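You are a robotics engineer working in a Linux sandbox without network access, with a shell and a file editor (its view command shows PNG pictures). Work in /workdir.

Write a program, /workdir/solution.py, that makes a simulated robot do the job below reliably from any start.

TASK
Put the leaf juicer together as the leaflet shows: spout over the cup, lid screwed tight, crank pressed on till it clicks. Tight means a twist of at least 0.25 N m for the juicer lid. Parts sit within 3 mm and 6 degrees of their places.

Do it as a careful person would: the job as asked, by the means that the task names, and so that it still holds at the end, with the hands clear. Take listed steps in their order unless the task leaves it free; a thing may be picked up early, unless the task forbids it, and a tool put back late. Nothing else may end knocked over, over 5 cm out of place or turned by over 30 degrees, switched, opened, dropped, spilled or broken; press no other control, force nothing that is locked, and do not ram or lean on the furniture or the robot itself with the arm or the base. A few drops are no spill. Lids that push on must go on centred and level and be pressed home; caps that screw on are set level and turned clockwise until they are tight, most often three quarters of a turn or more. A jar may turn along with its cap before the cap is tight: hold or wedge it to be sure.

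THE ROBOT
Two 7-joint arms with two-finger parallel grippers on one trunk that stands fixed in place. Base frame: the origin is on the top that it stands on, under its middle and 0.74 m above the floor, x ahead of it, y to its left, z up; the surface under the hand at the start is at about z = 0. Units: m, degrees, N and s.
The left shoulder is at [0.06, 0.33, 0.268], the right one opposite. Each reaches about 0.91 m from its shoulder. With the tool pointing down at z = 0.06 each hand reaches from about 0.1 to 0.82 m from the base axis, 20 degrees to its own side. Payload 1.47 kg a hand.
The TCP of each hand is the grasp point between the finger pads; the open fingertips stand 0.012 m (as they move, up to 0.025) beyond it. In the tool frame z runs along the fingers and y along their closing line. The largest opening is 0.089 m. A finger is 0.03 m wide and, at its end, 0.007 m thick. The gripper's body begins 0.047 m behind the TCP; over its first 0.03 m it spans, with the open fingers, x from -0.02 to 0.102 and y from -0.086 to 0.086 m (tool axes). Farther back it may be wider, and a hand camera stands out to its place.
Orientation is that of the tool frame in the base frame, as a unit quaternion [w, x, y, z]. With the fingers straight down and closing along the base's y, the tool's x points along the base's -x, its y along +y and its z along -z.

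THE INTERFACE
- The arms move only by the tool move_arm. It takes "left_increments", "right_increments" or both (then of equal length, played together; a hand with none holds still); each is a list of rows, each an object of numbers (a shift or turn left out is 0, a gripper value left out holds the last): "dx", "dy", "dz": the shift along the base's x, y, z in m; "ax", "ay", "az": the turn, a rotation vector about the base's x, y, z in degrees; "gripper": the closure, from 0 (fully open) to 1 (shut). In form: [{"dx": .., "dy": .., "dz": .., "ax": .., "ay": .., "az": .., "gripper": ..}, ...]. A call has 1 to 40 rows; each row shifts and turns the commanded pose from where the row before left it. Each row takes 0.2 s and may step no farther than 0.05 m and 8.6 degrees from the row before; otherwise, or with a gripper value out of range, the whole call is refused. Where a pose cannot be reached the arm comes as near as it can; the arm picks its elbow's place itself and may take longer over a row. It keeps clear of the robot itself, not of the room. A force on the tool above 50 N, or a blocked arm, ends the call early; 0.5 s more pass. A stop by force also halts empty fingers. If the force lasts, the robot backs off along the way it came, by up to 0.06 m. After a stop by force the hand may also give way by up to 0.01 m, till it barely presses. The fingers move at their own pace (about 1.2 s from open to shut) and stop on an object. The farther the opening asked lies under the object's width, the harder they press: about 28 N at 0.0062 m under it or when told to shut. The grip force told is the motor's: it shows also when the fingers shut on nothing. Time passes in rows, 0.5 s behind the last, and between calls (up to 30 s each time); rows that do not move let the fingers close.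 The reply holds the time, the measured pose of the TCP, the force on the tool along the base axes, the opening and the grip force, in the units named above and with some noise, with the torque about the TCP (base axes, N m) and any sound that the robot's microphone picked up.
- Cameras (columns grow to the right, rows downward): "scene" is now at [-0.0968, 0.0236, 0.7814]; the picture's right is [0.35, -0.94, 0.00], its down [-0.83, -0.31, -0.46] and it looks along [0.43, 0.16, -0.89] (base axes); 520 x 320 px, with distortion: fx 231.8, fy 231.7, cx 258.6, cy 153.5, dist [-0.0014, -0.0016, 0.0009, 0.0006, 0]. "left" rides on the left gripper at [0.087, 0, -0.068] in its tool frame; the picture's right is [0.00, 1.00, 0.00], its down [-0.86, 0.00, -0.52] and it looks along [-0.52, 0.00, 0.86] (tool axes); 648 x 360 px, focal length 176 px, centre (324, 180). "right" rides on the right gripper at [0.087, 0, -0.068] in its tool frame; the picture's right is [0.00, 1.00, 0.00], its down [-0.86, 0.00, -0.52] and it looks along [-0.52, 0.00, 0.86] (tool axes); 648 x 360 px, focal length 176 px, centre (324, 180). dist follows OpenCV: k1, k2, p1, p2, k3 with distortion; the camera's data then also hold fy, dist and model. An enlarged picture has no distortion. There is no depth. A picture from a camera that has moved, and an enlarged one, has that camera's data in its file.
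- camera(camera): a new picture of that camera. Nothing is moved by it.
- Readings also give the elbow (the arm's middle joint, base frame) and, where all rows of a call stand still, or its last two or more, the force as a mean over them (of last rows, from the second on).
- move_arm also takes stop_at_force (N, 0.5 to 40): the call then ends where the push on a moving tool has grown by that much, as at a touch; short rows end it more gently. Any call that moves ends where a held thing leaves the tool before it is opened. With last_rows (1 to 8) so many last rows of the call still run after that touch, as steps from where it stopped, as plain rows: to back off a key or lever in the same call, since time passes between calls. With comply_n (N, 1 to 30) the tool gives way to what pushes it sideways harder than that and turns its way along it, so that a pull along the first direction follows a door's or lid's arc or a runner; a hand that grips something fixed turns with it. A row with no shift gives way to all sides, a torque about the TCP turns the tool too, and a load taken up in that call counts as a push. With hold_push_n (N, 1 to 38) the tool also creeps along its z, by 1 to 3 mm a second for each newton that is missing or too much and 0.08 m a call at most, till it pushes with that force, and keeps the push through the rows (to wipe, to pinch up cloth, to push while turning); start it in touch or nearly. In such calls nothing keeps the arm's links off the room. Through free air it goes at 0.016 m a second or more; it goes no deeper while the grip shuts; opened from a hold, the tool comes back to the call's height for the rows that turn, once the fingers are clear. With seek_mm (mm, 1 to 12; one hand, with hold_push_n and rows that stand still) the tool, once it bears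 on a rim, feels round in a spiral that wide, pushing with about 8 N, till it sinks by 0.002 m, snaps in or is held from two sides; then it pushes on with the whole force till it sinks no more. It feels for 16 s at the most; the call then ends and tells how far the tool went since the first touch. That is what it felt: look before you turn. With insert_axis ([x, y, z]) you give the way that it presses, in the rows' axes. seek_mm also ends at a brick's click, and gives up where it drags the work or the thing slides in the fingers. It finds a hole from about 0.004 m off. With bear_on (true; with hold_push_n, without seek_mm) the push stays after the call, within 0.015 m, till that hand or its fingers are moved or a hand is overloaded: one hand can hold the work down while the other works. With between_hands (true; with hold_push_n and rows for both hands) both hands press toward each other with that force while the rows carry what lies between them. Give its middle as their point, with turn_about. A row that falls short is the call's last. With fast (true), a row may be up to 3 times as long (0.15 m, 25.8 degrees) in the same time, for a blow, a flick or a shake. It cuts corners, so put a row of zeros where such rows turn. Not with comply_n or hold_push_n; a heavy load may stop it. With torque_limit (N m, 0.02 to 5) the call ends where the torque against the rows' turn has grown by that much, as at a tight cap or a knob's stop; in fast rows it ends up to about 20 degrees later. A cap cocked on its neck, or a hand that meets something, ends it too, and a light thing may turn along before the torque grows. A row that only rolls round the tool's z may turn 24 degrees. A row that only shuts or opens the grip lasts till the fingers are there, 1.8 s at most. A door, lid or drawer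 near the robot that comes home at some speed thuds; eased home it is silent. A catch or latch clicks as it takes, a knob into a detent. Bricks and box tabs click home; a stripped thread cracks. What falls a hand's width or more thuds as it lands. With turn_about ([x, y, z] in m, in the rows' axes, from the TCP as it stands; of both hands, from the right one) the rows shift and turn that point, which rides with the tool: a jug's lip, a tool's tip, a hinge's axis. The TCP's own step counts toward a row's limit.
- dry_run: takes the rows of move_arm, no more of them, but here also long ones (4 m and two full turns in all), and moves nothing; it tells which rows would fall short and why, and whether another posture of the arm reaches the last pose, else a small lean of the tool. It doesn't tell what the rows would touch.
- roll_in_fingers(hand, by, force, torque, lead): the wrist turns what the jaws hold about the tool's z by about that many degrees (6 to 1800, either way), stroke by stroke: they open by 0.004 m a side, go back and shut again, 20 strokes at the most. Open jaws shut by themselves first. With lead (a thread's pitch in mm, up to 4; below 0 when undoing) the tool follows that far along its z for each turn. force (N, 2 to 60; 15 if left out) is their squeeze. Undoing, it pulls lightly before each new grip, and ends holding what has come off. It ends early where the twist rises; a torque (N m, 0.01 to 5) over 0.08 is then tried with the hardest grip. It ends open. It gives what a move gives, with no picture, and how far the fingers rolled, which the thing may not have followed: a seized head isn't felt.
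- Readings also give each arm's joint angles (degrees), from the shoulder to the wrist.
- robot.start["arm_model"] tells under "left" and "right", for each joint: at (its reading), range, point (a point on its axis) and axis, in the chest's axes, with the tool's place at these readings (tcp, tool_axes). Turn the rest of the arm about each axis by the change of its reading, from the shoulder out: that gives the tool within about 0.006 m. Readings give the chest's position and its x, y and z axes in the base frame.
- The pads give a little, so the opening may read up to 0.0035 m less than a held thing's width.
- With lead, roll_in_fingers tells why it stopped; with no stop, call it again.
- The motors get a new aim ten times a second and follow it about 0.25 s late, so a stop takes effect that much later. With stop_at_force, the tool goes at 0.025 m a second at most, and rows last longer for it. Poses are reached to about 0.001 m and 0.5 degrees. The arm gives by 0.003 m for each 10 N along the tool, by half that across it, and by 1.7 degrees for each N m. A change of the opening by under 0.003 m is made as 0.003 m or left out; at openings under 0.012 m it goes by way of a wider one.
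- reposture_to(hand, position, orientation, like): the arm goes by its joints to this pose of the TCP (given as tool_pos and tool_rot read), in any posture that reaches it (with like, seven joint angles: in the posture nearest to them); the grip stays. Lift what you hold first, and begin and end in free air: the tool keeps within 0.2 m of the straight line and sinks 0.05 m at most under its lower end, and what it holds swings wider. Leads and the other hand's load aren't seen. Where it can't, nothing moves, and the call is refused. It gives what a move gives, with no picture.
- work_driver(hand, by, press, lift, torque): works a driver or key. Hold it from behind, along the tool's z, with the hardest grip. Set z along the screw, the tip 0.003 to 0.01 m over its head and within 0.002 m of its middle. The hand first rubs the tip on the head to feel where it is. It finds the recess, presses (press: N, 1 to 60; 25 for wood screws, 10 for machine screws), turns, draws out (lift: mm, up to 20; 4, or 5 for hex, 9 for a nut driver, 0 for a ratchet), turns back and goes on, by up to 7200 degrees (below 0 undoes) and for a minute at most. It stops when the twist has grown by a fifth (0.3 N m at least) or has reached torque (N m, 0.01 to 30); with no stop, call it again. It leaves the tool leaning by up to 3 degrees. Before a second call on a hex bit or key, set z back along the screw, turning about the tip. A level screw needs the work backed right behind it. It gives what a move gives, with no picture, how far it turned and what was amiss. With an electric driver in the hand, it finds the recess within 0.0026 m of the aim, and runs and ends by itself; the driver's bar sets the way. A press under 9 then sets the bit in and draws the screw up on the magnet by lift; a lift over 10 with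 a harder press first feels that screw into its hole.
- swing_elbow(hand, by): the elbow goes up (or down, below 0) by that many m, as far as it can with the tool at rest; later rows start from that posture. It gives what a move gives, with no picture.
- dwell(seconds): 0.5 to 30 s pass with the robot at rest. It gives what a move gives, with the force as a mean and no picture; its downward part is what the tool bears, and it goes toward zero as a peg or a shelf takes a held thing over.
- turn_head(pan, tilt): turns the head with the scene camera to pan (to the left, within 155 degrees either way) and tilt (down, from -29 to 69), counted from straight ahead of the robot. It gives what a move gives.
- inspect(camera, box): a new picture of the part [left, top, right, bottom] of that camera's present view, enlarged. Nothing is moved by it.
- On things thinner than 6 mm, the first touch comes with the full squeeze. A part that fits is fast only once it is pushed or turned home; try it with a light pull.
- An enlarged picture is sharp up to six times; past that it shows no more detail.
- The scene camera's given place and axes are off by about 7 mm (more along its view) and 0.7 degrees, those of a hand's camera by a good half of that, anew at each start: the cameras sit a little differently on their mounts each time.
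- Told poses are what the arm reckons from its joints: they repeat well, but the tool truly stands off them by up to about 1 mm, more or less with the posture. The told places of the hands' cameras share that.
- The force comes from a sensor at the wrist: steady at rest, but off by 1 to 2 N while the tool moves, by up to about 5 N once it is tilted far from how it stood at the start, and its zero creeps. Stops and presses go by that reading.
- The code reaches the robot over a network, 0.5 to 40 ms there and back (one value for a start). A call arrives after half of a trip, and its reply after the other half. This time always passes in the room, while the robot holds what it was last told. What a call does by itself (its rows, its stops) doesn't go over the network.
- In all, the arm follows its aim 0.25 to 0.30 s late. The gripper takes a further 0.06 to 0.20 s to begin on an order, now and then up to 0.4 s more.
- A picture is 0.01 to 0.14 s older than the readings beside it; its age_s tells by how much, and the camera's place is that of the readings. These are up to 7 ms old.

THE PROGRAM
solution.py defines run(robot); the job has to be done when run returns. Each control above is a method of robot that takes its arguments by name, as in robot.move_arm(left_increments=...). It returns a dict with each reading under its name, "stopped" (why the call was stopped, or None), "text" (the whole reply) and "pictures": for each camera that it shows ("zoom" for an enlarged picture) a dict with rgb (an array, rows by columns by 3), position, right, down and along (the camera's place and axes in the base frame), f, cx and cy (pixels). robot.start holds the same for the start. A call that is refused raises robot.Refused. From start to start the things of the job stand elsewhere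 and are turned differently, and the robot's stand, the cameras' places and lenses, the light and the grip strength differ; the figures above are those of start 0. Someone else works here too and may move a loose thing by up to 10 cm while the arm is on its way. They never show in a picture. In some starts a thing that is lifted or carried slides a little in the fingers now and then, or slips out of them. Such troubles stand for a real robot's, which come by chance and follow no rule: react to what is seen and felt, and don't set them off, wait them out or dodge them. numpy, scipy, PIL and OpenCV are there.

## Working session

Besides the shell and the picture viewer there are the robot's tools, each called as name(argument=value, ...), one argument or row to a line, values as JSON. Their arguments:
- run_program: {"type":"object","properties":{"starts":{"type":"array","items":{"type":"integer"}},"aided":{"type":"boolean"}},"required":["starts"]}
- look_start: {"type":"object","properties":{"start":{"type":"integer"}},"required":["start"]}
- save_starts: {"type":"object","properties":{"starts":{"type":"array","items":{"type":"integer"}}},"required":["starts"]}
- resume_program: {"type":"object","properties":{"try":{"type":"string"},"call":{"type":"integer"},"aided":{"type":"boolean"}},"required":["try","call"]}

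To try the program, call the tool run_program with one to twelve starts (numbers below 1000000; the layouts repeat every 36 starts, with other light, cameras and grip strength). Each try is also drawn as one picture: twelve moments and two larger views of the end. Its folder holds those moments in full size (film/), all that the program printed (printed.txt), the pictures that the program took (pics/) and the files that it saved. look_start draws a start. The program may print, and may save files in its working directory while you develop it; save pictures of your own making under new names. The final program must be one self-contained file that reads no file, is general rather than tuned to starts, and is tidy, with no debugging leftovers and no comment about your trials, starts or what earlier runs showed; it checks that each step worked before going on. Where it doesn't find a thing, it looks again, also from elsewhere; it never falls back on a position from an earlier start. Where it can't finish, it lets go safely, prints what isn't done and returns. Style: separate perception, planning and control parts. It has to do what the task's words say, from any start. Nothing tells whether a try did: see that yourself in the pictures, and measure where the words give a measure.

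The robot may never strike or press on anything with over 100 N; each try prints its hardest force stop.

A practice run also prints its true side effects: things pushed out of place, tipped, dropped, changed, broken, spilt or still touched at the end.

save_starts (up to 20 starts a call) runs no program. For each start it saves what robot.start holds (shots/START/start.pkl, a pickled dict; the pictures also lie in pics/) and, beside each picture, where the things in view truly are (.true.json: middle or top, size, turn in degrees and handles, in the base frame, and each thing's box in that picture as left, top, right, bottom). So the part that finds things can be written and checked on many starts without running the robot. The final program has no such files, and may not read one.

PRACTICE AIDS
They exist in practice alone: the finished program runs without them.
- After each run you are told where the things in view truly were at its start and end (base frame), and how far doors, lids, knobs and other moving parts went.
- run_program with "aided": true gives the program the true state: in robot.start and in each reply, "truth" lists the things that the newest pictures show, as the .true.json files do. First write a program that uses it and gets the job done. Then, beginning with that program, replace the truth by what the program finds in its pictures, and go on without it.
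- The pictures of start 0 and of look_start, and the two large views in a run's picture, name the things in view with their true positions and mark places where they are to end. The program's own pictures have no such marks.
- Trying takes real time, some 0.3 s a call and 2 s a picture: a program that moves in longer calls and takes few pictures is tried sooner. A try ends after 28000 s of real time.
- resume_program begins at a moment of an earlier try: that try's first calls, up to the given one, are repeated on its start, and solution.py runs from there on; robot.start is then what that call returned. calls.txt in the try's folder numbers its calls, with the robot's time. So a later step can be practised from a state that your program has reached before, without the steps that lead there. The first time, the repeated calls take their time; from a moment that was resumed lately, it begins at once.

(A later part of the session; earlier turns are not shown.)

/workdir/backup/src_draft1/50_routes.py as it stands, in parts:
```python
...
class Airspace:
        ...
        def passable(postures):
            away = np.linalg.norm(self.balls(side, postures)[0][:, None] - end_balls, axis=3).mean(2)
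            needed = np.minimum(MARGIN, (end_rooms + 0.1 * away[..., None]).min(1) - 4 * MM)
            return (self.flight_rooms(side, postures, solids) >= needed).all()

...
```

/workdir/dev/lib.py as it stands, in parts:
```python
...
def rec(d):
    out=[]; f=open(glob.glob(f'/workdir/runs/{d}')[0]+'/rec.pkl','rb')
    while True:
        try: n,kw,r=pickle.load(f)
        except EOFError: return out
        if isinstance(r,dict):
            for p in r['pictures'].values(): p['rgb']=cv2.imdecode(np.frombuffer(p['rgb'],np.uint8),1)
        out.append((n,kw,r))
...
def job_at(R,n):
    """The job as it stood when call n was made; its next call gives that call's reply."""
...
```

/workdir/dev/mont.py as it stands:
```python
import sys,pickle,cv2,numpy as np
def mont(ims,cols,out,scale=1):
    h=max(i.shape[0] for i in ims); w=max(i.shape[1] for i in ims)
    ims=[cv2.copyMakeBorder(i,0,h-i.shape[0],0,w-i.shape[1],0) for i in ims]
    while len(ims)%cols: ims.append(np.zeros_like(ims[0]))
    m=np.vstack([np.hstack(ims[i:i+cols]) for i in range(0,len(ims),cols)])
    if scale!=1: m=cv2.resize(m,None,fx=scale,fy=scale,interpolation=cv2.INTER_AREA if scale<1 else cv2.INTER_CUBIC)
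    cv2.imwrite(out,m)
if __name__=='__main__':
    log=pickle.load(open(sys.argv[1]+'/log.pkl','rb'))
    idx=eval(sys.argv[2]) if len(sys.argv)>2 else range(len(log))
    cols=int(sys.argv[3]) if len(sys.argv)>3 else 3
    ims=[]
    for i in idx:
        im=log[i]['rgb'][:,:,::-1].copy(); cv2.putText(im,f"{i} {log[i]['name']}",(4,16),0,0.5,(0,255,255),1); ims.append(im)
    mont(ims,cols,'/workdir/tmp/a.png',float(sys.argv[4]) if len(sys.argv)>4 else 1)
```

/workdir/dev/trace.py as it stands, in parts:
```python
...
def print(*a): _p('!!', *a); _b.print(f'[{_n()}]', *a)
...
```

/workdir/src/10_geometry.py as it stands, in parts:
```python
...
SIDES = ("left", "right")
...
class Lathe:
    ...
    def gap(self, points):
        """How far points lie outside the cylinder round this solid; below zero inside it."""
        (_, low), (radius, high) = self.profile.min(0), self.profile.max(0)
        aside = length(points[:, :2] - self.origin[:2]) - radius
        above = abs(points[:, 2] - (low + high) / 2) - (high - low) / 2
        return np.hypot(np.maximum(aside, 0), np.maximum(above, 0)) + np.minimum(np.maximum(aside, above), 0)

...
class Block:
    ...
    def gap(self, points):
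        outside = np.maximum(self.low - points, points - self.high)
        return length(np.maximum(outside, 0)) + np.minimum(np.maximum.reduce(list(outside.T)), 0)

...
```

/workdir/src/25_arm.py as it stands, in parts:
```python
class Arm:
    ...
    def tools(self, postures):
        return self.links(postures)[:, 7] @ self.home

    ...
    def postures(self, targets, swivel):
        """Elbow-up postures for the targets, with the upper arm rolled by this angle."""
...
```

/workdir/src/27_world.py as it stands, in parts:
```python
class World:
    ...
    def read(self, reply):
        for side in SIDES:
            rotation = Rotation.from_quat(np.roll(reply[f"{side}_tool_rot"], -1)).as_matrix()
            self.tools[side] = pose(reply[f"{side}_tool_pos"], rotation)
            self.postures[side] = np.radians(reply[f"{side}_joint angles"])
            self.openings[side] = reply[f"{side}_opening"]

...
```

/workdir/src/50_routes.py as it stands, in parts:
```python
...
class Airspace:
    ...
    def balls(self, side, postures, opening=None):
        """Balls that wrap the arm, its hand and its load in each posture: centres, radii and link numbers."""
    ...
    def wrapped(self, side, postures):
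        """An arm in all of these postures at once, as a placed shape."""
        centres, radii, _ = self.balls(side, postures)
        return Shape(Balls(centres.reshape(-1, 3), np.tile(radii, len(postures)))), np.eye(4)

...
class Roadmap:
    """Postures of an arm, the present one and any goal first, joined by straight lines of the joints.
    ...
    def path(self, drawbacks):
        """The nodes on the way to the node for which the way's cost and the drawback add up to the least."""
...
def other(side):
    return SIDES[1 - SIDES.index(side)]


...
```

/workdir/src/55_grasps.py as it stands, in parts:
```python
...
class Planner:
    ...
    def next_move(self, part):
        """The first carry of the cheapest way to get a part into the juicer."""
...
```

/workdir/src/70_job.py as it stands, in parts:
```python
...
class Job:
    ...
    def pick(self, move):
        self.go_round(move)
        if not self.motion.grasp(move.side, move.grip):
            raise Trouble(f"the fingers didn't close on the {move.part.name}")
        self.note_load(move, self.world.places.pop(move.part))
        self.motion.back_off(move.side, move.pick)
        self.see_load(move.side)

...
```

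```bash
cd /workdir && cat src/70_job.py
```

```text
# ======================================================================================
# The job
# ======================================================================================

STANDOFF = 0.005       # gap at which a part is lined up over what it goes into
LID_TORQUE = 0.4       # N m
MOST_LID_TURN = 1500
LID_TIGHT_Z = 0.136
CRANK_HOME_Z = 0.19
PATIENCE = 7


class Job:
    def __init__(self, robot):
        self.world = World(robot.start)
        self.link = Link(robot, self.world)
        self.eyes = Eyes(self.link, self.world, robot.start)
        self.airspace = Airspace(self.world)
        self.planner = Planner(self.world, self.airspace)
        self.motion = Motion(self.link, self.world, self.airspace)
        self.gauged = set()     # the hands that have had a close look at the base
        self.move = None        # the move that is under way

    # ---- getting to know the place ----

    def calibrate(self):
        for side in SIDES:
            sights = []
            for opening in (WIDEST, 0.027, 0.06):
                self.motion.fingers(side, opening)
                sights.append(self.eyes.see_fingers(side))
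                if len(sights) > 1 and self.eyes.calibrate(side, sights):
                    break
            else:
                raise Trouble(f"the {side} camera doesn't make out its fingers")
            self.motion.fingers(side, WIDEST)

    def find_furniture(self):
        """Finds the table and the leaflet, which the arms have to keep clear of."""
        world, eyes = self.world, self.eyes
        views = []
        for pan in (0, -115, 115):
            self.link("turn_head", pan=pan, tilt=62)
            views.append(eyes.look("scene"))
        if None in views:
            raise Trouble("the table wasn't found")
        world.table = find_table(views)
        self.link("turn_head", pan=float(np.clip(np.degrees(np.arctan2(*(world.table[1::-1, 3] + (0, 0.15)))), -60, 60)),
                  tilt=62)
        views += eyes.look_with_all().values()
        eyes.find_leaflet(views)
        back = apply(world.table, grid(np.arange(-0.5, 0.51, 0.05), [0.15, 0.2, 0.25], [0.1]))
        for _, view in self.tour(back, np.ones(len(back)), lambda: leaflet in world.places):
            views.append(view)
            eyes.find_leaflet(views)
        if leaflet not in world.places:
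            raise Trouble("the leaflet wasn't found")

    def find_juicer(self):
        """Finds the base and as many of the parts as can be seen."""
        views = self.eyes.look_with_all()
        for camera, view in views.items():
            self.eyes.examine(camera, view)
        self.seek([base, *PARTS], seen=views.values(), rounds=5)
        self.seek([base])
        if base not in self.world.places:
            raise Trouble("the base wasn't found")

    def seek(self, things, seen=(), around=None, rounds=8):
        """Looks over the table from more and more places until these things are found."""
        world = self.world
        if all(thing in world.places for thing in things):
            return
        points = world.table_points(0.04, 0.04, 0.025)
        points = points[room_at(points, world.things() + world.stands()) > 0.015]
        interest = np.ones(len(points))
        if around is not None:
            interest += 20 * (np.linalg.norm(points[:, :2] - around[:2], axis=1) < 0.15)
        for view in seen:
            interest *= np.where(self.covered_by(view, points), 0.2, 1)
        for side, view in self.tour(points, interest, lambda: all(thing in world.places for thing in things), rounds):
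            self.eyes.examine(side, view)

    def tour(self, points, interest, enough, rounds=8):
        """Views of the hands' cameras, each from where most is to be seen that is still of interest."""
        lookouts = None
        for _ in range(rounds):
            if enough():
                return
            lookouts = lookouts or self.airspace.lookouts(points)
            merits = [sight @ interest / (8 + effort(posture - self.world.postures[side]))
                      for side, posture, sight in lookouts]
            side, posture, sight = lookouts.pop(int(np.argmax(merits)))
            try:
                self.motion.fingers(side, WIDEST)
                self.motion.travel(side, [posture])
            except Trouble:
                interest *= np.where(sight, 0.8, 1)
                continue
            view = self.eyes.look(side)
            if view:
                interest *= np.where(self.covered_by(view, points), 0.15, np.where(sight, 0.6, 1))
                yield side, view

    def covered_by(self, view, points):
        rest_of_view = view.behind(self.world.things())
        corners = points + 0.02 * np.r_[np.eye(3), -np.eye(3)][:, None]
        return rest_of_view.sees(view.project(corners)).all(0) & (view.pixel_size(points) < 4.5 * MM)

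    # ---- taking a part up and setting it down ----

    def approach(self, part):
        """Brings a hand over a part, going after it if it has been moved. Gives the move to make."""
        world, looked = self.world, None
        for _ in range(10):
            move = self.move = self.planner.next_move(part)
            side, pick = move.first.side, move.first.pick
            there = distance(world.tools[side], pick.entry) < 0.03 and angle_between(world.tools[side], pick.entry) < 20
            self.motion.fingers(side, WIDEST)
            try:
                self.motion.travel(side, pick.postures, move.first.drop.postures)
            except NoWay:
                self.planner.spoilt.append((side, pick.tool))
                continue
            if not (there and looked == side) and not self.planner.in_line(part, world.places[part]):
                before, looked = dict(world.places), side
                self.eyes.recheck(side, part)
                if part not in world.places:
                    raise Lost(f"the {part.name} isn't where it was")
                if world.changed_near(part, before):
                    continue
            if part is not cup or not self.turns_out_upended(move.first):
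                return move
        raise Trouble(f"no hand came to rest over the {part.name}")

    def turns_out_upended(self, move):
        """Feels whether the clear cup's top is open, if that is in doubt. Tells whether it stands otherwise than thought."""
        world, motion, side, place = self.world, self.motion, move.side, self.world.places[cup]
        if len(world.ways[cup]) == 1 or abs(place[2, 2]) < 0.9:
            return False
        rim = pose(world.middle(cup) * (1, 1, 2), move.pick.tool[:3, :3]) @ shift(z=-fingertip(0))
        rise = max(world.tools[side][2, 3], rim[2, 3] + LOW_THINGS)
        motion.fingers(side, 0)
        motion.reach(side, shift(z=rise - rim[2, 3]) @ rim)
        motion.reach(side, shift(z=0.03) @ rim)
        shut = motion.lower(side, shift(z=-6 * MM) @ rim, gentle=0.02, force=3)
        motion.rise(side, rise)
        world.ways[cup] = [cup.rest_poses[-1 if shut else 0]]
        if shut == (place[2, 2] < 0):
            return False
        world.places[cup] = shift(*place[:2, 3]) @ world.ways[cup][0]
        return True

    def go_round(self, move):
        """Lowers the open fingers to where they can shut on a part, with a close look on the way."""
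        world, motion, part, side, grip = self.world, self.motion, move.part, move.side, move.grip
        motion.fingers(side, (grip.width + grip.spare) * MM)
        tool = move.pick.tool
        lowest = apply(tool, gripper(round(grip.width + grip.spare)).skin)[:, 2].min()
        clear = apply(world.places[part], part.shape.skin)[:, 2].max() + 0.012 - lowest
        motion.reach(side, move.pick.entry)
        motion.reach(side, shift(z=max(clear, LOW_THINGS + 0.01 - lowest)) @ tool)
        if motion.lower(side, shift(z=clear) @ tool, gentle=0):
            raise Trouble(f"the hand met something over the {part.name}")
        if part not in world.fitted:
            self.see_under_hand(move)
        tool = world.places[part] @ move.hold
        motion.reach(side, shift(z=clear) @ tool)
        motion.lower(side, tool)
        if distance(world.tools[side], tool) > 3 * MM:
            raise Trouble(f"the fingers didn't get round the {part.name}")

    def see_under_hand(self, move):
        world, part = self.world, move.part
        view = self.eyes.close_up(move.side, apply(world.places[part], part.shape.skin), 0.012)
        fit = self.eyes.locate(view, part, (2, 2, 0.7), (0.3, 0.3, 2))
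        if fit.agreement < 0.3:
            world.lose(part)
            raise Lost(f"the {part.name} isn't under the hand")
        if part is bowl and move.seats and spout_fit(view, fit.frame).agreement < 0.55:
            raise Trouble("the spout isn't where it seemed to be")
        world.places[part] = laid_like(fit.frame, world.places[part])

    def pick(self, move):
        self.go_round(move)
        if not self.motion.grasp(move.side, move.grip):
            raise Trouble(f"the fingers didn't close on the {move.part.name}")
        self.note_load(move, self.world.places.pop(move.part))
        self.motion.back_off(move.side, move.pick)
        self.see_load(move.side)

    def note_load(self, move, place):
        """Enters that the fingers have shut on a part at this pose, which centres it between them."""
        grasp = inverse(self.world.tools[move.side]) @ place
        self.world.loads[move.side] = (move.part, shift(y=inverse(move.hold)[1, 3] - grasp[1, 3]) @ grasp)

    def take_over(self, move):
        """Passes a part from one hand to the other in the air."""
        world, motion, side, giver = self.world, self.motion, move.side, move.giver.side
        motion.travel(giver, move.giver.drop.postures[::-1])
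        self.see_load(giver)
        motion.fingers(side, WIDEST)
        motion.follow(side, self.airspace.route(side, move.pick.postures[0], world.postures[giver]))
        tool = world.load_pose(giver) @ move.hold
        motion.reach(side, tool @ shift(z=-0.07))
        if motion.glide(side, tool, 0.005, stop_at_force=5) or not motion.grasp(side, move.grip):
            raise Trouble(f"the {side} hand didn't get hold of the {move.part.name}")
        self.note_load(move, world.load_pose(giver))
        del world.loads[giver]
        motion.fingers(giver, WIDEST)
        motion.back_off(giver, move.giver.drop)
        self.see_load(side)

    def see_load(self, side, *more_points):
        """Measures the part in the fingers, in a view that holds some more points too. Gives the view."""
        part = self.world.loads[side][0]
        points = np.vstack([apply(self.world.load_pose(side), part.shape.skin), *more_points])
        view = self.eyes.close_up(side, points, 0.008)
        self.motion.check_loads()
        if not self.eyes.locate_load(side, view):
            raise Trouble(f"the {part.name} doesn't sit in the fingers as it should")
        return view

    def tool_for(self, side, place):
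        """The tool pose that brings the part in the fingers to this pose."""
        return place @ inverse(self.world.loads[side][1])

    def release(self, move):
        self.world.unload(move.side)
        self.motion.fingers(move.side, (move.grip.width + min(move.grip.spare, 12)) * MM)

    def set_down(self, move):
        world, side, part = self.world, move.side, move.part
        self.see_load(side)
        tool = self.tool_for(side, move.target)
        self.motion.reach(side, shift(z=LOW_THINGS + 0.01) @ tool)
        self.motion.lower(side, shift(z=-3 * MM) @ tool, gentle=0.008)
        if world.tools[side][2, 3] - tool[2, 3] > 5 * MM:
            raise Trouble(f"something is in the way of the {part.name}")
        self.release(move)
        world.places[part] = move.target
        if part is not cup or len(world.ways[cup]) == 1:
            world.ways[part] = [shift(z=move.target[2, 3]) @ pose(rotation=move.target[:3, :3])]
        self.motion.back_off(side, move.drop)

    # ---- fitting a part ----

    def gauge_base(self, side):
        """Measures the base with this hand's camera, once; what is already on it goes along."""
        world = self.world
        if side not in self.gauged:
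            before = world.places[base]
            view = self.eyes.close_up(side, apply(before, BASE.skin), 0.025)
            fit = self.eyes.locate(view, base, (2, 2, 0.7) if self.gauged else (8, 8, 0.7), (0.2, 0.2, 2))
            if fit.agreement < 0.3:
                raise Trouble("the base isn't seen where it should be")
            change = laid_like(fit.frame, before) @ inverse(before)
            for thing in (base, *world.fitted):
                world.places[thing] = change @ world.places[thing]
            self.gauged.add(side)

    def over(self, side, part, guide, z):
        """The tool pose that holds a part level at this height, in line with a guide."""
        world = self.world
        centre = world.places[guide] @ inverse(guide.seat_pose) @ part.seat_pose
        yaw = yaw_of(world.places[base] if part.keyed else world.load_pose(side))
        return self.tool_for(side, flat_pose(*centre[:2, 3], z, yaw))

    def see_guide(self, side, guide):
        """Measures a guide and the part over it in the same picture. Tells whether the guide was seen."""
        world = self.world
        rim = apply(world.places[guide], guide.shape.skin)
        view = self.see_load(side, rim[length(rim - world.load_pose(side)[:3, 3]) < 0.06])
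        fit = self.eyes.locate(view, guide, (1.2, 1.2, 0.5), (0.2, 0.2, 1))
        if fit.agreement > 0.25:
            world.places[guide] = laid_like(fit.frame, world.places[guide])
        return fit.agreement > 0.25

    def line_up(self, side, part, guide, z):
        """Brings a part in line with a guide, looking from a step aside if the part hides it."""
        world = self.world
        self.motion.lower(side, self.over(side, part, guide, z), gentle=0)
        for _ in range(3):
            before = world.tools[side]
            if not self.see_guide(side, guide) and guide is part.guides[0][0]:
                self.motion.glide(side, before @ shift(y=0.022), 0.008, stop_at_force=6)
                if not self.see_guide(side, guide):
                    raise Trouble(f"the {guide.name} isn't seen where it should be")
            target = self.over(side, part, guide, z)
            self.motion.glide(side, target, 0.002, stop_at_force=6)
            if np.linalg.norm((target - before)[:2, 3]) < 1.2 * MM and angle_between(before, target) < 1.5:
                return

    def slide_in(self, side, part, guide, entry, bottom, last):
        """Lowers a part past the height at which it meets a guide, down to another."""
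        enough = entry - max(1.8 * MM, 0.3 * (entry - bottom)) if last else bottom + MM
        for attempt in range(3):
            self.line_up(side, part, guide, entry + STANDOFF)
            touched = self.motion.lower(side, self.over(side, part, guide, bottom - 4 * MM * last), gentle=0.01 * last)
            if touched and self.world.load_pose(side)[2, 3] > enough and attempt:
                self.motion.feel_for_hole(side)
                self.motion.lower(side, shift(z=bottom - 4 * MM * last - self.world.load_pose(side)[2, 3])
                                  @ self.world.tools[side], gentle=0.01)
            if self.world.load_pose(side)[2, 3] <= enough:
                return
            self.motion.rise(side, self.over(side, part, guide, entry + STANDOFF)[2, 3])
        raise Trouble(f"the {part.name} doesn't go onto the {guide.name}")

    def fit_in(self, move):
        world, side, part = self.world, move.side, move.part
        self.gauge_base(side)
        self.see_load(side)
        guide, entry = part.guides[0]
        self.motion.reach(side, self.over(side, part, guide, world.load_pose(side)[2, 3]))
        bottoms = [entry * MM + STANDOFF for _, entry in part.guides[1:]] + [part.seat[1] * MM]
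        for (guide, entry), bottom in zip(part.guides, bottoms):
            self.slide_in(side, part, guide, entry * MM, bottom, bottom == bottoms[-1])
        if part is lid:
            self.motion.press(side, 5)
        self.release(move)
        self.motion.back_off(side, move.drop)
        self.inspect(side, part, part.seat[1] * MM)
        world.fitted.append(part)

    def inspect(self, side, part, z):
        """Checks in a picture that a part sits in its place, at this height."""
        world, guide = self.world, part.guides[0][0]
        centre = world.places[guide] @ inverse(guide.seat_pose) @ part.seat_pose
        seat = world.places[part] = flat_pose(*centre[:2, 3], z, yaw_of(world.places[part]))
        self.motion.fingers(side, WIDEST)
        view = self.eyes.close_up(side, apply(seat, part.shape.skin), 0.02)
        fit = self.eyes.locate(view, part, (1.2, 1.2, 0.5), (0.5, 0.5, 2))
        loose = self.eyes.locate(view, part, (2, 2, 3), (4, 4, 2))
        if max(fit.agreement, loose.agreement) < 0.25:
            if part not in world.fitted:
                world.lose(part)
            raise Trouble(f"the {part.name} isn't seen in its place")
        if loose.agreement > 1.3 * fit.agreement and (distance(loose.frame, seat) > 4 * MM or tilt_of(loose.frame) > 5):
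            world.places[part] = loose.frame
            raise Trouble(f"the {part.name} doesn't sit right")
        world.places[part] = laid_like(fit.frame, seat)

    # ---- the steps ----

    def add(self, part):
        """Gets one part into the juicer."""
        world = self.world
        while part not in world.fitted:
            self.seek([part], around=world.trails.get(part))
            if part not in world.places:
                world.lose(part)
                raise Trouble(f"the {part.name} wasn't found")
            move = self.approach(part)
            self.pick(move.first)
            if move.giver:
                self.take_over(move)
            self.motion.travel(move.side, move.drop.postures)
            (self.fit_in if move.seats else self.set_down)(move)

    def come_to(self, part, grips):
        """Brings a hand over a fitted part. Gives the move by which it can get at it."""
        move = self.move = self.planner.handling(part, grips)
        self.motion.travel(move.side, move.pick.postures)
        self.gauge_base(move.side)
        return move

    def screw_tight(self, part):
        """Turns the lid clockwise, stroke by stroke, until the twist rises."""
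        world, motion = self.world, self.motion
        move = self.come_to(part, part.grips)
        self.go_round(move)
        side = move.side
        start, end = self.planner.free_roll(side, 120)
        poised = world.tools[side] @ turn(Z_AXIS, start)
        if end - start < 20:
            raise Trouble("the hand has no room to turn the lid")
        for _ in range(int(MOST_LID_TURN / (end - start))):
            poised[2, 3] = world.tools[side][2, 3]
            motion.fingers(side, (move.grip.width + 11) * MM)
            motion.reach(side, poised)
            text = self.link("roll_in_fingers", hand=side, by=float(end - start), force=25, torque=LID_TORQUE, lead=4)["text"]
            rolled = float(re.search(r"fingers rolled: (\S+)", text)[1])
            world.places[part] = shift(z=world.tools[side][2, 3] - poised[2, 3]) @ world.places[part] @ turn(Z_AXIS, -rolled)
            if "torque asked" in text:
                break
        else:
            raise Trouble("the lid doesn't get tight")
        motion.fingers(side, (move.grip.width + 14) * MM)
        motion.back_off(side, move.pick)
        self.inspect(side, part, LID_TIGHT_Z)

    def press_home(self, part):
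        """Presses on the crank's hub with shut fingers, harder each time, until it clicks."""
        move = self.come_to(part, [HUB_PRESS])
        side, tool = move.side, self.world.places[part] @ move.hold
        self.motion.fingers(side, 0)
        self.motion.reach(side, shift(z=0.04) @ tool)
        self.motion.lower(side, shift(z=-8 * MM) @ tool, gentle=0.01)
        clicked = any("snap" in self.motion.press(side, force, rows=15) for force in (26, 32, 38))
        self.motion.back_off(side, move.pick)
        if not clicked:
            raise Trouble("the crank didn't click")
        self.inspect(side, part, CRANK_HOME_Z)

    # ---- what to do when a step goes wrong ----

    def persist(self, step, part):
        """Does a step, trying again after trouble."""
        failures = 0
        while True:
            try:
                self.recover()
                step(part)
                self.move = None
                return
            except Trouble as trouble:
                print(f"Trouble: {trouble}.")
                self.learn_from(trouble, part)
                failures += trouble.weight
                if failures >= PATIENCE:
                    raise

    def learn_from(self, trouble, part):
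        """Has a part looked for anew if it seems out of reach, and else shuns the pose that failed."""
        world, move = self.world, self.move
        if isinstance(trouble, OutOfReach) and part not in world.fitted:
            world.lose(part)
        elif move and not isinstance(trouble, Lost):
            failed, site = (move.first, move.first.pick) if part in world.places else (move, move.drop)
            self.planner.spoilt.append((failed.side, site.tool))

    def recover(self):
        """Leaves the hands of a failed move empty and high up."""
        world, motion = self.world, self.motion
        steps = {step.side: step for step in (self.move, self.move.first)} if self.move else {}
        for side, step in sorted(steps.items(), key=lambda pair: pair[0] in world.loads):
            if side not in world.loads:
                motion.fingers(side, max(world.openings[side], step.grip.width * MM) + 0.012)
            for site in filter(None, (step.pick, step.drop)):
                motion.back_off(side, site)
            if side in world.loads:
                self.move = self.planner.way_down(dataclasses.replace(step, giver=None))
                motion.travel(side, self.move.drop.postures)
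                self.set_down(self.move)
        self.move = None

    def let_go(self):
        """Puts down whatever is still held, where it is if there is no better way."""
        try:
            self.recover()
        except Trouble:
            for side in list(self.world.loads):
                start = self.world.tools[side]
                self.motion.lower(side, shift(z=-start[2, 3]) @ start)
                self.world.unload(side)
                self.motion.fingers(side, WIDEST)
                self.motion.rise(side, start[2, 3])

    def stand_clear(self):
        """Takes both hands away from the juicer."""
        world = self.world
        for side in SIDES:
            if base in world.places and distance(world.tools[side], world.places[base] @ shift(z=0.2)) < 0.2:
                self.motion.rise(side, 0.36)


def run(robot):
    job = Job(robot)
    steps = [("put in", job.add, part) for part in PARTS]
    steps.insert(PARTS.index(lid) + 1, ("screw tight", job.screw_tight, lid))
    steps.append(("press home", job.press_home, crank))
    try:
        job.calibrate()
        job.find_furniture()
        job.find_juicer()
        while steps:
            job.persist(*steps[0][1:])
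            del steps[0]
        print("The juicer is put together.")
    except Trouble as trouble:
        print(f"Giving up: {trouble}. Not done:", ", ".join(f"{what} the {part.name}" for what, _, part in steps) + ".")
    with contextlib.suppress(Trouble):
        job.let_go()
        job.stand_clear()
```

```bash
cd /workdir && cat dev/lib.py dev/trace.py dev/drop.py dev/t dev/build.sh tmp/why.py; grep -n -i "noway\|no way\|Trouble" runs/026_start22/trace.txt | head -30
```

```text
import os; os.environ["OPENBLAS_NUM_THREADS"]="1"
import sys,pickle,glob,json,os,time
for _f in sorted(glob.glob('/workdir/src/*.py')): exec(compile(open(_f).read(),_f,'exec'))
sys.path.insert(0,'/workdir/dev')
from mont import mont
np.set_printoptions(precision=2,suppress=True,linewidth=170)
def shot(s):
    st=pickle.load(open(f'/workdir/shots/{s}/start.pkl','rb')); tr={}
    for f in glob.glob(f'/workdir/shots/{s}/**/*.true.json',recursive=True):
        for t in json.load(open(f))['things']: tr[t['name']]=t
    return st,tr
def rec(d):
    out=[]; f=open(glob.glob(f'/workdir/runs/{d}')[0]+'/rec.pkl','rb')
    while True:
        try: n,kw,r=pickle.load(f)
        except EOFError: return out
        if isinstance(r,dict):
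            for p in r['pictures'].values(): p['rgb']=cv2.imdecode(np.frombuffer(p['rgb'],np.uint8),1)
        out.append((n,kw,r))
def toolpose(st,h): return pose(st[h+'_tool_pos'],Rotation.from_quat(st[h+'_tool_rot'],scalar_first=True).as_matrix())
def campose(p): return pose(p['position'],Rotation.from_matrix(np.column_stack([p['right'],p['down'],p['along']])).as_matrix())
def overlay(v,items,scale=2,crop=None,sp=4,hide=True):
    im=cv2.resize(v.picture.rgb.astype(np.uint8)[:,:,::-1],None,fx=scale,fy=scale,interpolation=cv2.INTER_CUBIC); al=[]
    for sh,fr in items:
        P,T=sh.visible_edges(apply(inverse(fr),v.eye),sp*v.pixel_size(fr[:3,3])); P=apply(fr,P)
        uv=(v.project(P)+0.5)*scale-0.5; al.append(uv)
        ok=v.picture.shows(uv/scale)
        if hide: ok&=range_to(v.screens,v.eye,unit(P-v.eye))>np.linalg.norm(P-v.eye,axis=1)
        for u in uv[ok]: cv2.circle(im,(int(u[0]*16),int(u[1]*16)),12,(255,255,0),-1,cv2.LINE_AA,4)
    if crop:
        uv=np.vstack(al); lo=np.maximum(uv.min(0)-crop,0).astype(int); hi=(uv.max(0)+crop).astype(int); im=im[lo[1]:hi[1],lo[0]:hi[0]]
    return im
NAMES={'juice cup':cup,'foam sieve':sieve,'spouted bowl':bowl,'strainer basket':basket,'seal ring':ring,'juicer auger':auger,'juicer lid':lid,'juicer crank':crank,'juicer leaflet':leaflet}
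CEN={cup:(0,0,26),sieve:(0,0,12),bowl:(16,0,35),basket:(0,0,30.5),ring:(0,0,5),auger:(0,0,52.5),lid:(0,0,21.5),crank:(32.5,0,21)}
def truepose(t):
    th=NAMES[t['name']]
    if th is leaflet: return flat_pose(*t['centre'][:2],0,t['yaw'])@shift(0,-0.09,0)@turn(X_AXIS,-27.8)
    return flat_pose(*t['centre'],t['yaw'])@turn(X_AXIS,t['tilt'])@pose(-np.array(CEN[th])*MM)
cv2.setNumThreads(1)

THINGS={t.name:t for t in (leaflet,base,*PARTS)}
class Fake:
    class Refused(Exception): pass
    def __init__(s,R,n=1): s.R=R; s.n=n; s.start=R[0][2]; s.stop=None
    def __getattr__(s,name):
        def call(**kw):
            if s.stop is not None and s.n>=s.stop: raise StopIteration
            if name=='dwell' and s.R[s.n][0]!='dwell': return s.last
            c,k,r=s.R[s.n]; assert c==name,(s.n,c,name); s.n+=1
            if isinstance(r,str): raise s.Refused(r)
            return r
        return call
def job_at(R,n):
    """The job as it stood when call n was made; its next call gives that call's reply."""
    f=Fake(R,n); j=Job(f); w=j.world; st=R[n][2]['state']
    f.last=next(R[i][2] for i in range(n-1,-1,-1) if isinstance(R[i][2],dict) and 'left_tool_pos' in R[i][2]); w.read(f.last)
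    w.table=st['table']; w.places.update({THINGS[k]:F for k,F in st['places'].items()}); w.fitted+=[THINGS[k] for k in st['fitted']]
    w.loads.update({h:(THINGS[k],F) for h,(k,F) in st['loads'].items()}); j.eyes.head=st['head']
    w.ways.update({THINGS[k]:v for k,v in st.get('ways',{}).items()})
    for c,d in st['lenses'].items(): vars(j.eyes.lenses[c]).update(d)
    return j
def view_at(R,n):
    j=job_at(R,n); c=R[n][1]['camera']; return j,j.eyes.view_of(c,list(R[n][2]['pictures'].values())[0])
def replay(R,stop):
    f=Fake(R); f.stop=stop; j=Job(f)
    try:
        j.calibrate(); j.find_furniture(); j.find_juicer()
        for p in PARTS: j.add(p)
    except StopIteration: pass
    except RuntimeError: pass
    f.stop=None
    return j


# ---- development tracing ----
import time as _t
np.set_printoptions(precision=1, suppress=True, linewidth=200)
_J = {}
def _n(): return _J.get('n', 0)
import builtins as _b
def _p(*a):
    with open('trace.txt', 'a') as f: _b.print(f'[{_n()}]', *a, file=f)
def print(*a): _p('!!', *a); _b.print(f'[{_n()}]', *a)
def _wrap(cls, name, show):
    f = getattr(cls, name)
    def g(self, *a, **k):
        t = _t.process_time(); r = f(self, *a, **k); show(self, a, k, r, _t.process_time() - t); return r
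    setattr(cls, name, g)
def _fr(F): return f'{F[:3,3]*1000} yaw {yaw_of(F):.0f} tilt {tilt_of(F):.1f}'
def _count(self, a, k, r, t):
    _J['n'] = _n() + 1
    if (a[0] in ('roll_in_fingers',) and 'stopped' in r['text']) or 'hold_push_n' in k or (r.get('stopped') and 'as was asked' not in r['stopped']) or 'heard' in r['text']:
        _p('   reply', a[0], {x: y for x, y in k.items() if 'incr' not in x and x not in ('like', 'orientation', 'position')}, [l[:330] for l in r['text'].split('\n') if not l.startswith(('left_', 'right_', 'chest', 'head', 'clock', 'stops so far'))])
_wrap(Link, '__call__', _count)
_wrap(Eyes, 'calibrate', lambda s, a, k, r, t: _p('calib', a[0], r, twist_of(s.lenses[a[0]].correction) * 1000))
_wrap(Eyes, 'find_leaflet', lambda s, a, k, r, t: _p('leaflet', _fr(s.world.places[leaflet]) if leaflet in s.world.places else None, 'table', _fr(s.world.table)))
_m0 = measure; _last = []
def measure(sights, slack, tries=3):
    f = _m0(sights, slack, tries); _last.append((f, slack, sights)); del _last[:-1]; return f
_e0 = explanations; _ex = []
def explanations(*a):
    r = _e0(*a); _ex[:] = r; return r
def _conf(s, a, k, r, t):
    _p('identify', a[0], a[2].name, a[1][:2] * 1000, '->', (_ex[0].thing.name, _fr(_ex[0].frame)) if _ex else None, ' '.join(f'({e.thing.name[:3]} {tilt_of(e.frame):.0f} {e.score:.2f})' for e in _ex[:4]), '' if a[2] in s.world.places else 'NO')
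_wrap(Eyes, 'identify', _conf)
def _dev():
    f, sl, _ = _last[-1]; d = twist_of(inverse(sl.pivot) @ f.frame @ inverse(sl.expected) @ sl.pivot)
    return f'agr {f.agreement:.2f} v{f.in_view:.1f} d {d[:3]*1000} {np.degrees(d[3:])}'
_wrap(Eyes, 'locate', lambda s, a, k, r, t: _p('  locate', a[1].name, _dev(), _fr(r.frame)))
_wrap(Eyes, 'locate_load', lambda s, a, k, r, t: _p('  load', s.world.loads[a[0]][0].name, _dev(), _fr(s.world.load_pose(a[0]))))
_wrap(Planner, 'next_move', lambda s, a, k, r, t: _p('plan', a[0].name, r.side, 'pitch', r.grip.pitch, r.grip.roll, *(('from giver', r.giver.grip.pitch, _fr(r.pick.tool)) if r.giver else ()), 'seat' if r.seats else 'stage ' + _fr(r.target), f'cost {r.cost:.1f} ({r.pick.cost:.1f} {r.drop.cost:.1f}) {t:.1f}s'))
def _fol(s, a, k, r, t):
    if not a[1]: return
    e = np.degrees(s.world.postures[a[0]] - a[1][-1]); _p('  go', a[0], len(a[1]), np.degrees(a[1][-1]).round(), 'off %.0f' % abs(e).max())
_wrap(Motion, 'follow', _fol)
def _low(s, a, k, r, t):
    if r: _p('  touched', '%.1f above target' % (1000 * (s.world.tools[a[0]][2, 3] - a[1][2, 3])), _fr(s.world.load_pose(a[0])) if a[0] in s.world.loads else '')
_wrap(Motion, 'lower', _low)
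_wrap(Planner, 'free_roll', lambda s, a, k, r, t: _p('free_roll', r))
_wrap(Job, 'turns_out_upended', lambda s, a, k, r, t: _p('probe', r, [round(tilt_of(w)) for w in s.world.ways[cup]]))


# ---- development: lets parts fall on purpose, to practise the recovery ----
_D = dict(rng=None, count=collections.Counter(), armed=None)
_CHANCE = {cup: 0.6, sieve: 0.6, bowl: 0.6, basket: 0.5, ring: 0.4, auger: 0.6, lid: 0.6, crank: 0.5}
_pick0, _follow0 = Job.pick, Motion.follow
def _pick(self, move):
    _pick0(self, move)
    if _D['rng'] is None: _D['rng'] = np.random.default_rng(int(abs(self.world.places[base][0, 3]) * 1e8))
    if _D['rng'].random() < _CHANCE[move.part] and _D['count'][move.part] < 2:
        _D['count'][move.part] += 1; _D['armed'] = move.side
def _follow(self, side, route):
    if _D['armed'] != side or not route or side not in self.world.loads: return _follow0(self, side, route)
    _D['armed'] = None; arm = self.world.arms[side]; part = self.world.loads[side][0]
    qs = np.vstack([joint_line(a, b) for a, b in itertools.pairwise([self.world.postures[side], *route])])
    path = arm.tools(qs); k = int(_D['rng'].random() ** 1.3 * len(path)); path = path[:k + 3]
    keep = [path[0]]
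    for t in path[1:]:
        if distance(t, keep[-1]) > 0.03 or angle_between(t, keep[-1]) > 6: keep.append(t)
    rows = [row for a, b in zip(keep, keep[1:]) for row in rows_between(a, b, 0.049)] or [np.zeros(6)]
    names = ("dx", "dy", "dz", "ax", "ay", "az")
    rows = [dict(zip(names, map(float, np.r_[row[:3], np.degrees(row[3:])]))) for row in rows]
    rows[max(0, len(rows) - 3)]['gripper'] = 0
    for first in range(0, len(rows), 40): self.link("move_arm", **{f"{side}_increments": rows[first:first + 40]})
    self.fingers(side, WIDEST); self.link("dwell", seconds=2)
    print('DROP', part.name, _fr(self.world.load_pose(side)))
    self.world.lose(self.world.unload(side))
    raise Lost(f"the {part.name} slipped out of the fingers")
Job.pick, Motion.follow = _pick, _follow
#!/bin/sh
awk -v a=$2 -v b=$3 '{n=substr($1,2)+0} n>=a&&n<=b' /workdir/runs/$1/trace.txt | cut -c1-${4:-200}
#!/bin/sh
# build.sh [final|drop]
cd /workdir
case "$1" in
 final) cat src/*.py > solution.py;;
 drop) cat src/*.py dev/trace.py dev/rec.py dev/drop.py > solution.py;;
 *) cat src/*.py dev/trace.py dev/rec.py > solution.py;;
esac
python3 -c "import ast;ast.parse(open('/workdir/solution.py').read())"; wc -l solution.py
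exec(open('/workdir/dev/lib.py').read())
def why(j,part,grips_):
    w=j.world; P=j.planner; place=w.places[part]; solids=w.things(without=[part])+[(WALLS,w.table)]
    lift=P.lift(part,place)
    for g in grips_:
        for b in g.bearings:
            h=g.hold(b); t=(place@h)[None]
            if not handy(t)[0]: continue
            own=part.shape.gap(np.eye(4),apply(h,gripper(round(g.width+g.spare)).skin)).min()
            room=P.hand_room(g.width+g.spare,t,solids)[0]
            s=f'w{g.width} p{g.pitch} r{g.roll} b{b} z {t[0,:3,2]} own {own*1000:.0f} hand {room*1000:.0f}'
            if room>0.002:
              for side in SIDES:
                arm=w.arms[side]; best=None
                for sw in (0,35,-35,70,-70):
                    ps,st=P.descents(side,(g.width+g.spare)*MM,t,lift,sw,solids)
                    c,r,l=j.airspace.balls(side,ps.reshape(-1,7),(g.width+g.spare)*MM); bb=l<8
                    large=[(s_,f) for s_,f in solids if s_.radius>0.1]
                    ro=j.airspace.rooms(c[:,bb],r[bb],l[bb],large).min(0); top=j.airspace.rooms(c[:1],r,l,large).min()
                    be=j.airspace.room_beside(side,c,r).min(); err=distance(arm.tools(ps[2])[0],t[0])
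                    key=(min(st[0],1e3),err>0.001,-min(ro.min(),top,be))
                    if best is None or key<best[0]: best=(key,f' | {side[0]} sw{sw} c{st[0]:.1f} err{err*1000:.0f} slack{arm.slack(ps).min():.0f} stands{ro[-2]*1000:.0f} self{ro[-1]*1000:.0f} oth{ro[:-2].min()*1000:.0f} top{top*1000:.0f} bes{be*1000:.0f}')
                s+=best[1]
            print(s)
if __name__=='__main__':
    R=rec(sys.argv[1]); j=job_at(R,int(sys.argv[2])); part=THINGS[sys.argv[3]]
    if len(sys.argv)>4: j.world.places[part]=eval(sys.argv[4])
    print(j.world.places[part][:3,3], j.world.fitted and j.world.fitted[-1].name)
    why(j,part,part.grips+part.other_grips)
78:[171] !! Trouble: no hand came to rest over the basket.
89:[182] !! Trouble: no hand came to rest over the basket.
100:[193] !! Trouble: no hand came to rest over the basket.
111:[204] !! Trouble: no hand came to rest over the basket.
122:[215] !! Trouble: no hand came to rest over the basket.
133:[226] !! Trouble: no hand came to rest over the basket.
144:[237] !! Trouble: no hand came to rest over the basket.
```

```bash
cd /workdir && dev/t 026_start22 0 182 | tail -50; cat > tmp/d22.py <<'E'
exec(open('/workdir/dev/lib.py').read())
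R=rec('026_start22'); j=job_at(R,165); w=j.world
for t,F in w.places.items(): print(t.name,F[:3,3]*1000)
for s in SIDES: print(s,np.degrees(w.postures[s]),w.tools[s][:3,3])
m=j.planner.next_move(basket); print(m.side,m.cost,m.pick.cost,np.degrees(m.pick.postures), m.pick.tool[:3,3])
side=m.side; A=j.airspace
stops=m.pick.postures
aside = Roadmap(A, other(side), w.postures[side])
centres, radii, _ = A.balls(other(side), aside.nodes)
shape,frame=A.wrapped(side,np.array(stops))
needed=np.array([(shape.gap(frame, balls) - radii).min() for balls in centres])
print(len(aside.nodes),aside.first_perch,(needed>0.012).sum())
t=time.time()
p=aside.path(np.where(needed>0.012,0,np.inf)); print(p,time.time()-t)
if p:
    t=time.time()
    rm=Roadmap(A,side,aside.nodes[p[-1]],stops[0]); print(rm.end_rooms*1000, rm.first_perch,len(rm.nodes))
    print(rm.path(np.where(np.arange(len(rm.nodes)) == 1, 0, np.inf)),time.time()-t)
    print('from start',sum(rm.passable(0,k) for k in range(1,len(rm.nodes))),'to goal',sum(rm.passable(k,1) for k in range(2,len(rm.nodes))), 'perch to goal',sum(rm.passable(k,1) for k in range(rm.first_perch,len(rm.nodes))))
E
python3 tmp/d22.py
```

```text
[106]   locate base agr 0.91 v0.8 d [-1.2  1.1 -0.3] [ 0.1  0.  -0.2] [ 220.5 -236.4   -0.3] yaw -45 tilt 0.1
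[107]   load sieve agr 0.91 v1.0 d [ 0. -0. -0.] [ 0. -0. -0.] [ 269.9 -284.9  159. ] yaw 60 tilt 0.4
[111]   load sieve agr 0.95 v1.0 d [ 0.  0. -0.] [-0.  0.  0.] [ 268.5 -283.5   69.3] yaw 60 tilt 0.6
[111]   locate base agr 0.89 v0.5 d [ 0.6 -0.3  0.1] [ 0.1 -0.1 -0.1] [ 221.  -236.7    0.1] yaw -45 tilt 0.1
[113]   touched 4.3 above target [ 268.5 -283.3   50.3] yaw 60 tilt 0.1
[118]   locate sieve agr 0.83 v0.9 d [-0.4  0.9  0.2] [0.1 0.1 0. ] [ 268.  -282.8   50.2] yaw 60 tilt 0.1
[118]   locate sieve agr 0.83 v0.9 d [-0.4  0.9  0.3] [0.  0.1 0. ] [ 268.  -282.9   50.3] yaw 60 tilt 0.1
[118] plan bowl right pitch 0 0 seat cost 2.4 (0.0 1.0) 0.5s
[120]   go left 1 [ 57. -16.   6.  70.   3.  79.  69.] off 2
[121]   go right 1 [ 83.  -6.   0. 123.   0.  63.  49.] off 4
[124] identify right bowl [112.3 121.8] -> ('bowl', '[108.9 105.    0. ] yaw 80 tilt 0.0') (bow 0 0.83) (bow 0 0.73) (bow 0 0.58) (bow 0 0.57) 
[130]   locate bowl agr 0.89 v1.0 d [ 0.9 -0.   0.1] [-0.   0.1 -0.1] [109.8 105.    0.1] yaw 80 tilt 0.1
[136]   load bowl agr 0.79 v1.0 d [ 0.3 -0.1 -0.7] [ 0.  -0.2 -0.1] [109.4 105.2 161.4] yaw 80 tilt 0.2
[137]   go right 1 [ 30. -64.   0. 161.  -0.  82. 120.] off 1
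[139]   load bowl agr 0.87 v1.0 d [ 0.   0.1 -0. ] [ 0.1 -0.   0.4] [ 221.  -236.7  161.8] yaw -45 tilt 0.2
[143]   load bowl agr 0.87 v1.0 d [ 0.1 -0.  -0. ] [-0.   0.1 -0.1] [ 222.  -237.5   94.7] yaw -45 tilt 0.6
[143]   locate base agr 0.84 v0.3 d [ 0.5  0.1 -0.2] [ 0.  -0.  -0.2] [ 221.6 -236.6   -0.2] yaw -45 tilt 0.0
[145]   touched 14.8 above target [ 221.2 -236.8   88.8] yaw -45 tilt 0.2
[149]   load bowl agr 0.89 v1.0 d [ 0.  0. -0.] [ 0. -0. -0.] [ 221.9 -237.    95.2] yaw -45 tilt 0.6
[149]   locate base agr 0.84 v0.3 d [-0.4  0.  -0.1] [ 0.  0. -0.] [ 221.2 -236.6   -0.1] yaw -45 tilt 0.0
[151]   touched 15.4 above target [ 221.  -236.8   89.4] yaw -45 tilt 0.3
[152]    reply move_arm {'hold_push_n': 8, 'seek_mm': 3, 'insert_axis': [0, 0, -1]} ["right joints allow a turn about the tool's z of: [80.0, -360.0]", 'the right tool went since the first touch: [0.0
[153]   touched 4.3 above target [ 221.3 -236.9   78.3] yaw -48 tilt 0.5
[158]   locate bowl agr 0.90 v1.0 d [0.3 0.6 0.1] [ 0.4 -0.1  2.8] [ 221.6 -236.    78.1] yaw -45 tilt 0.4
[158]   locate bowl agr 0.90 v1.0 d [0.4 0.6 0.2] [ 0.5 -0.1  2.8] [ 221.6 -235.9   78.2] yaw -45 tilt 0.5
[158] plan basket left pitch -25 0 seat cost 7.8 (5.8 0.5) 1.9s
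[160]   go left 1 [  10.  -34.    0.  126.   -0.   88. -135.] off 1
[160] plan basket right pitch 65 0 stage [356.8 208.4   0. ] yaw 60 tilt 0.0 cost 12.3 (5.1 1.1) 2.0s
[162]   go right 1 [-30.  -7.   0. 103.  -0.  84. 135.] off 1
[162] plan basket left pitch -25 0 seat cost 12.3 (10.3 0.5) 1.9s
[164]   go left 1 [  -2.  -30.   10.  124.    3.   85. -131.] off 0
[164] plan basket right pitch 65 0 stage [356.8 208.4   0. ] yaw 30 tilt 0.0 cost 15.1 (8.2 1.1) 1.8s
[165] plan basket left pitch 65 0 stage [122.  -85.1   0. ] yaw -150 tilt 0.0 cost 15.9 (8.1 1.2) 1.9s
[166] plan basket right pitch 65 0 stage [356.8 208.4   0. ] yaw 60 tilt 0.0 cost 18.3 (11.1 1.1) 2.0s
[167] plan basket left pitch -25 0 seat cost 18.5 (16.3 0.5) 1.9s
[168] plan basket left pitch 65 0 stage [122.  -85.1   0. ] yaw 180 tilt 0.0 cost 20.4 (12.7 1.2) 1.9s
[169] plan basket right pitch 65 0 stage [356.8 208.4   0. ] yaw 30 tilt 0.0 cost 21.1 (14.2 1.1) 2.4s
[170] plan basket left pitch 65 0 stage [122.  -85.1   0. ] yaw -150 tilt 0.0 cost 23.4 (15.6 1.2) 2.6s
[171] !! Trouble: no hand came to rest over the basket.
[172] plan basket right pitch 65 0 stage [356.8 208.4   0. ] yaw 60 tilt 0.0 cost 24.3 (17.1 1.1) 2.6s
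[173] plan basket right pitch 65 0 stage [356.8 208.4   0. ] yaw 30 tilt 0.0 cost 27.1 (20.2 1.1) 2.8s
[174] plan basket left pitch -25 0 seat cost 27.5 (25.3 0.5) 2.8s
[175] plan basket left pitch 65 0 stage [122.  -85.1   0. ] yaw 180 tilt 0.0 cost 29.4 (21.7 1.2) 2.6s
[176] plan basket right pitch 65 0 stage [356.8 208.4   0. ] yaw 60 tilt 0.0 cost 30.3 (23.1 1.1) 2.5s
[177] plan basket right pitch 65 0 stage [356.8 208.4   0. ] yaw 30 tilt 0.0 cost 33.1 (26.2 1.1) 2.8s
[178] plan basket left pitch -25 0 seat cost 33.5 (31.3 0.5) 2.7s
[179] plan basket left pitch 65 0 stage [122.  -85.1   0. ] yaw 180 tilt 0.0 cost 35.4 (27.7 1.2) 2.7s
[180] plan basket right pitch 65 0 stage [356.8 208.4   0. ] yaw 60 tilt 0.0 cost 36.3 (29.1 1.1) 2.7s
[181] plan basket left pitch 65 0 stage [122.  -85.1   0. ] yaw -150 tilt 0.0 cost 38.4 (30.6 1.2) 2.8s
[182] !! Trouble: no hand came to rest over the basket.
leaflet [ 522.96 -124.7     2.17]
lid [ 404.8  -268.93    0.  ]
seal ring [  25.42 -207.52    0.  ]
base [ 221.21 -236.56    0.  ]
crank [ 530.73 -626.39   11.  ]
auger [ -21.89 -123.8     0.  ]
basket [-112.6    22.44    0.  ]
cup [ 268.27 -283.39   12.  ]
sieve [ 267.96 -282.82   50.  ]
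bowl [ 221.56 -235.95   78.  ]
left [  -1.7  -30.4   10.4  124.1    2.6   85.4 -131.7] [0.38 0.27 0.35]
right [-28.7  -7.3  -1.1 103.3  -0.2  83.9 135.4] [ 0.44 -0.55  0.36]
left 7.958085129631624 5.763724801303441 [[135.33 -23.38   0.   144.2  -28.47  62.45 -75.57]
 [133.68 -15.81  -0.09 150.47 -33.57  49.87 -68.41]
 [130.97  -3.74   0.17 152.75 -43.63  37.65 -57.24]] [-0.12  0.03  0.07]
317 48 316
[np.int64(0)] 0.0017848014831542969
[[124.12 438.05  33.88 269.77  98.02 217.02 106.09]
 [368.16 380.57 145.64 239.35  25.44 227.68  88.09]] 41 187
None 0.6021835803985596
from start 99 to goal 11 perch to goal 0
```

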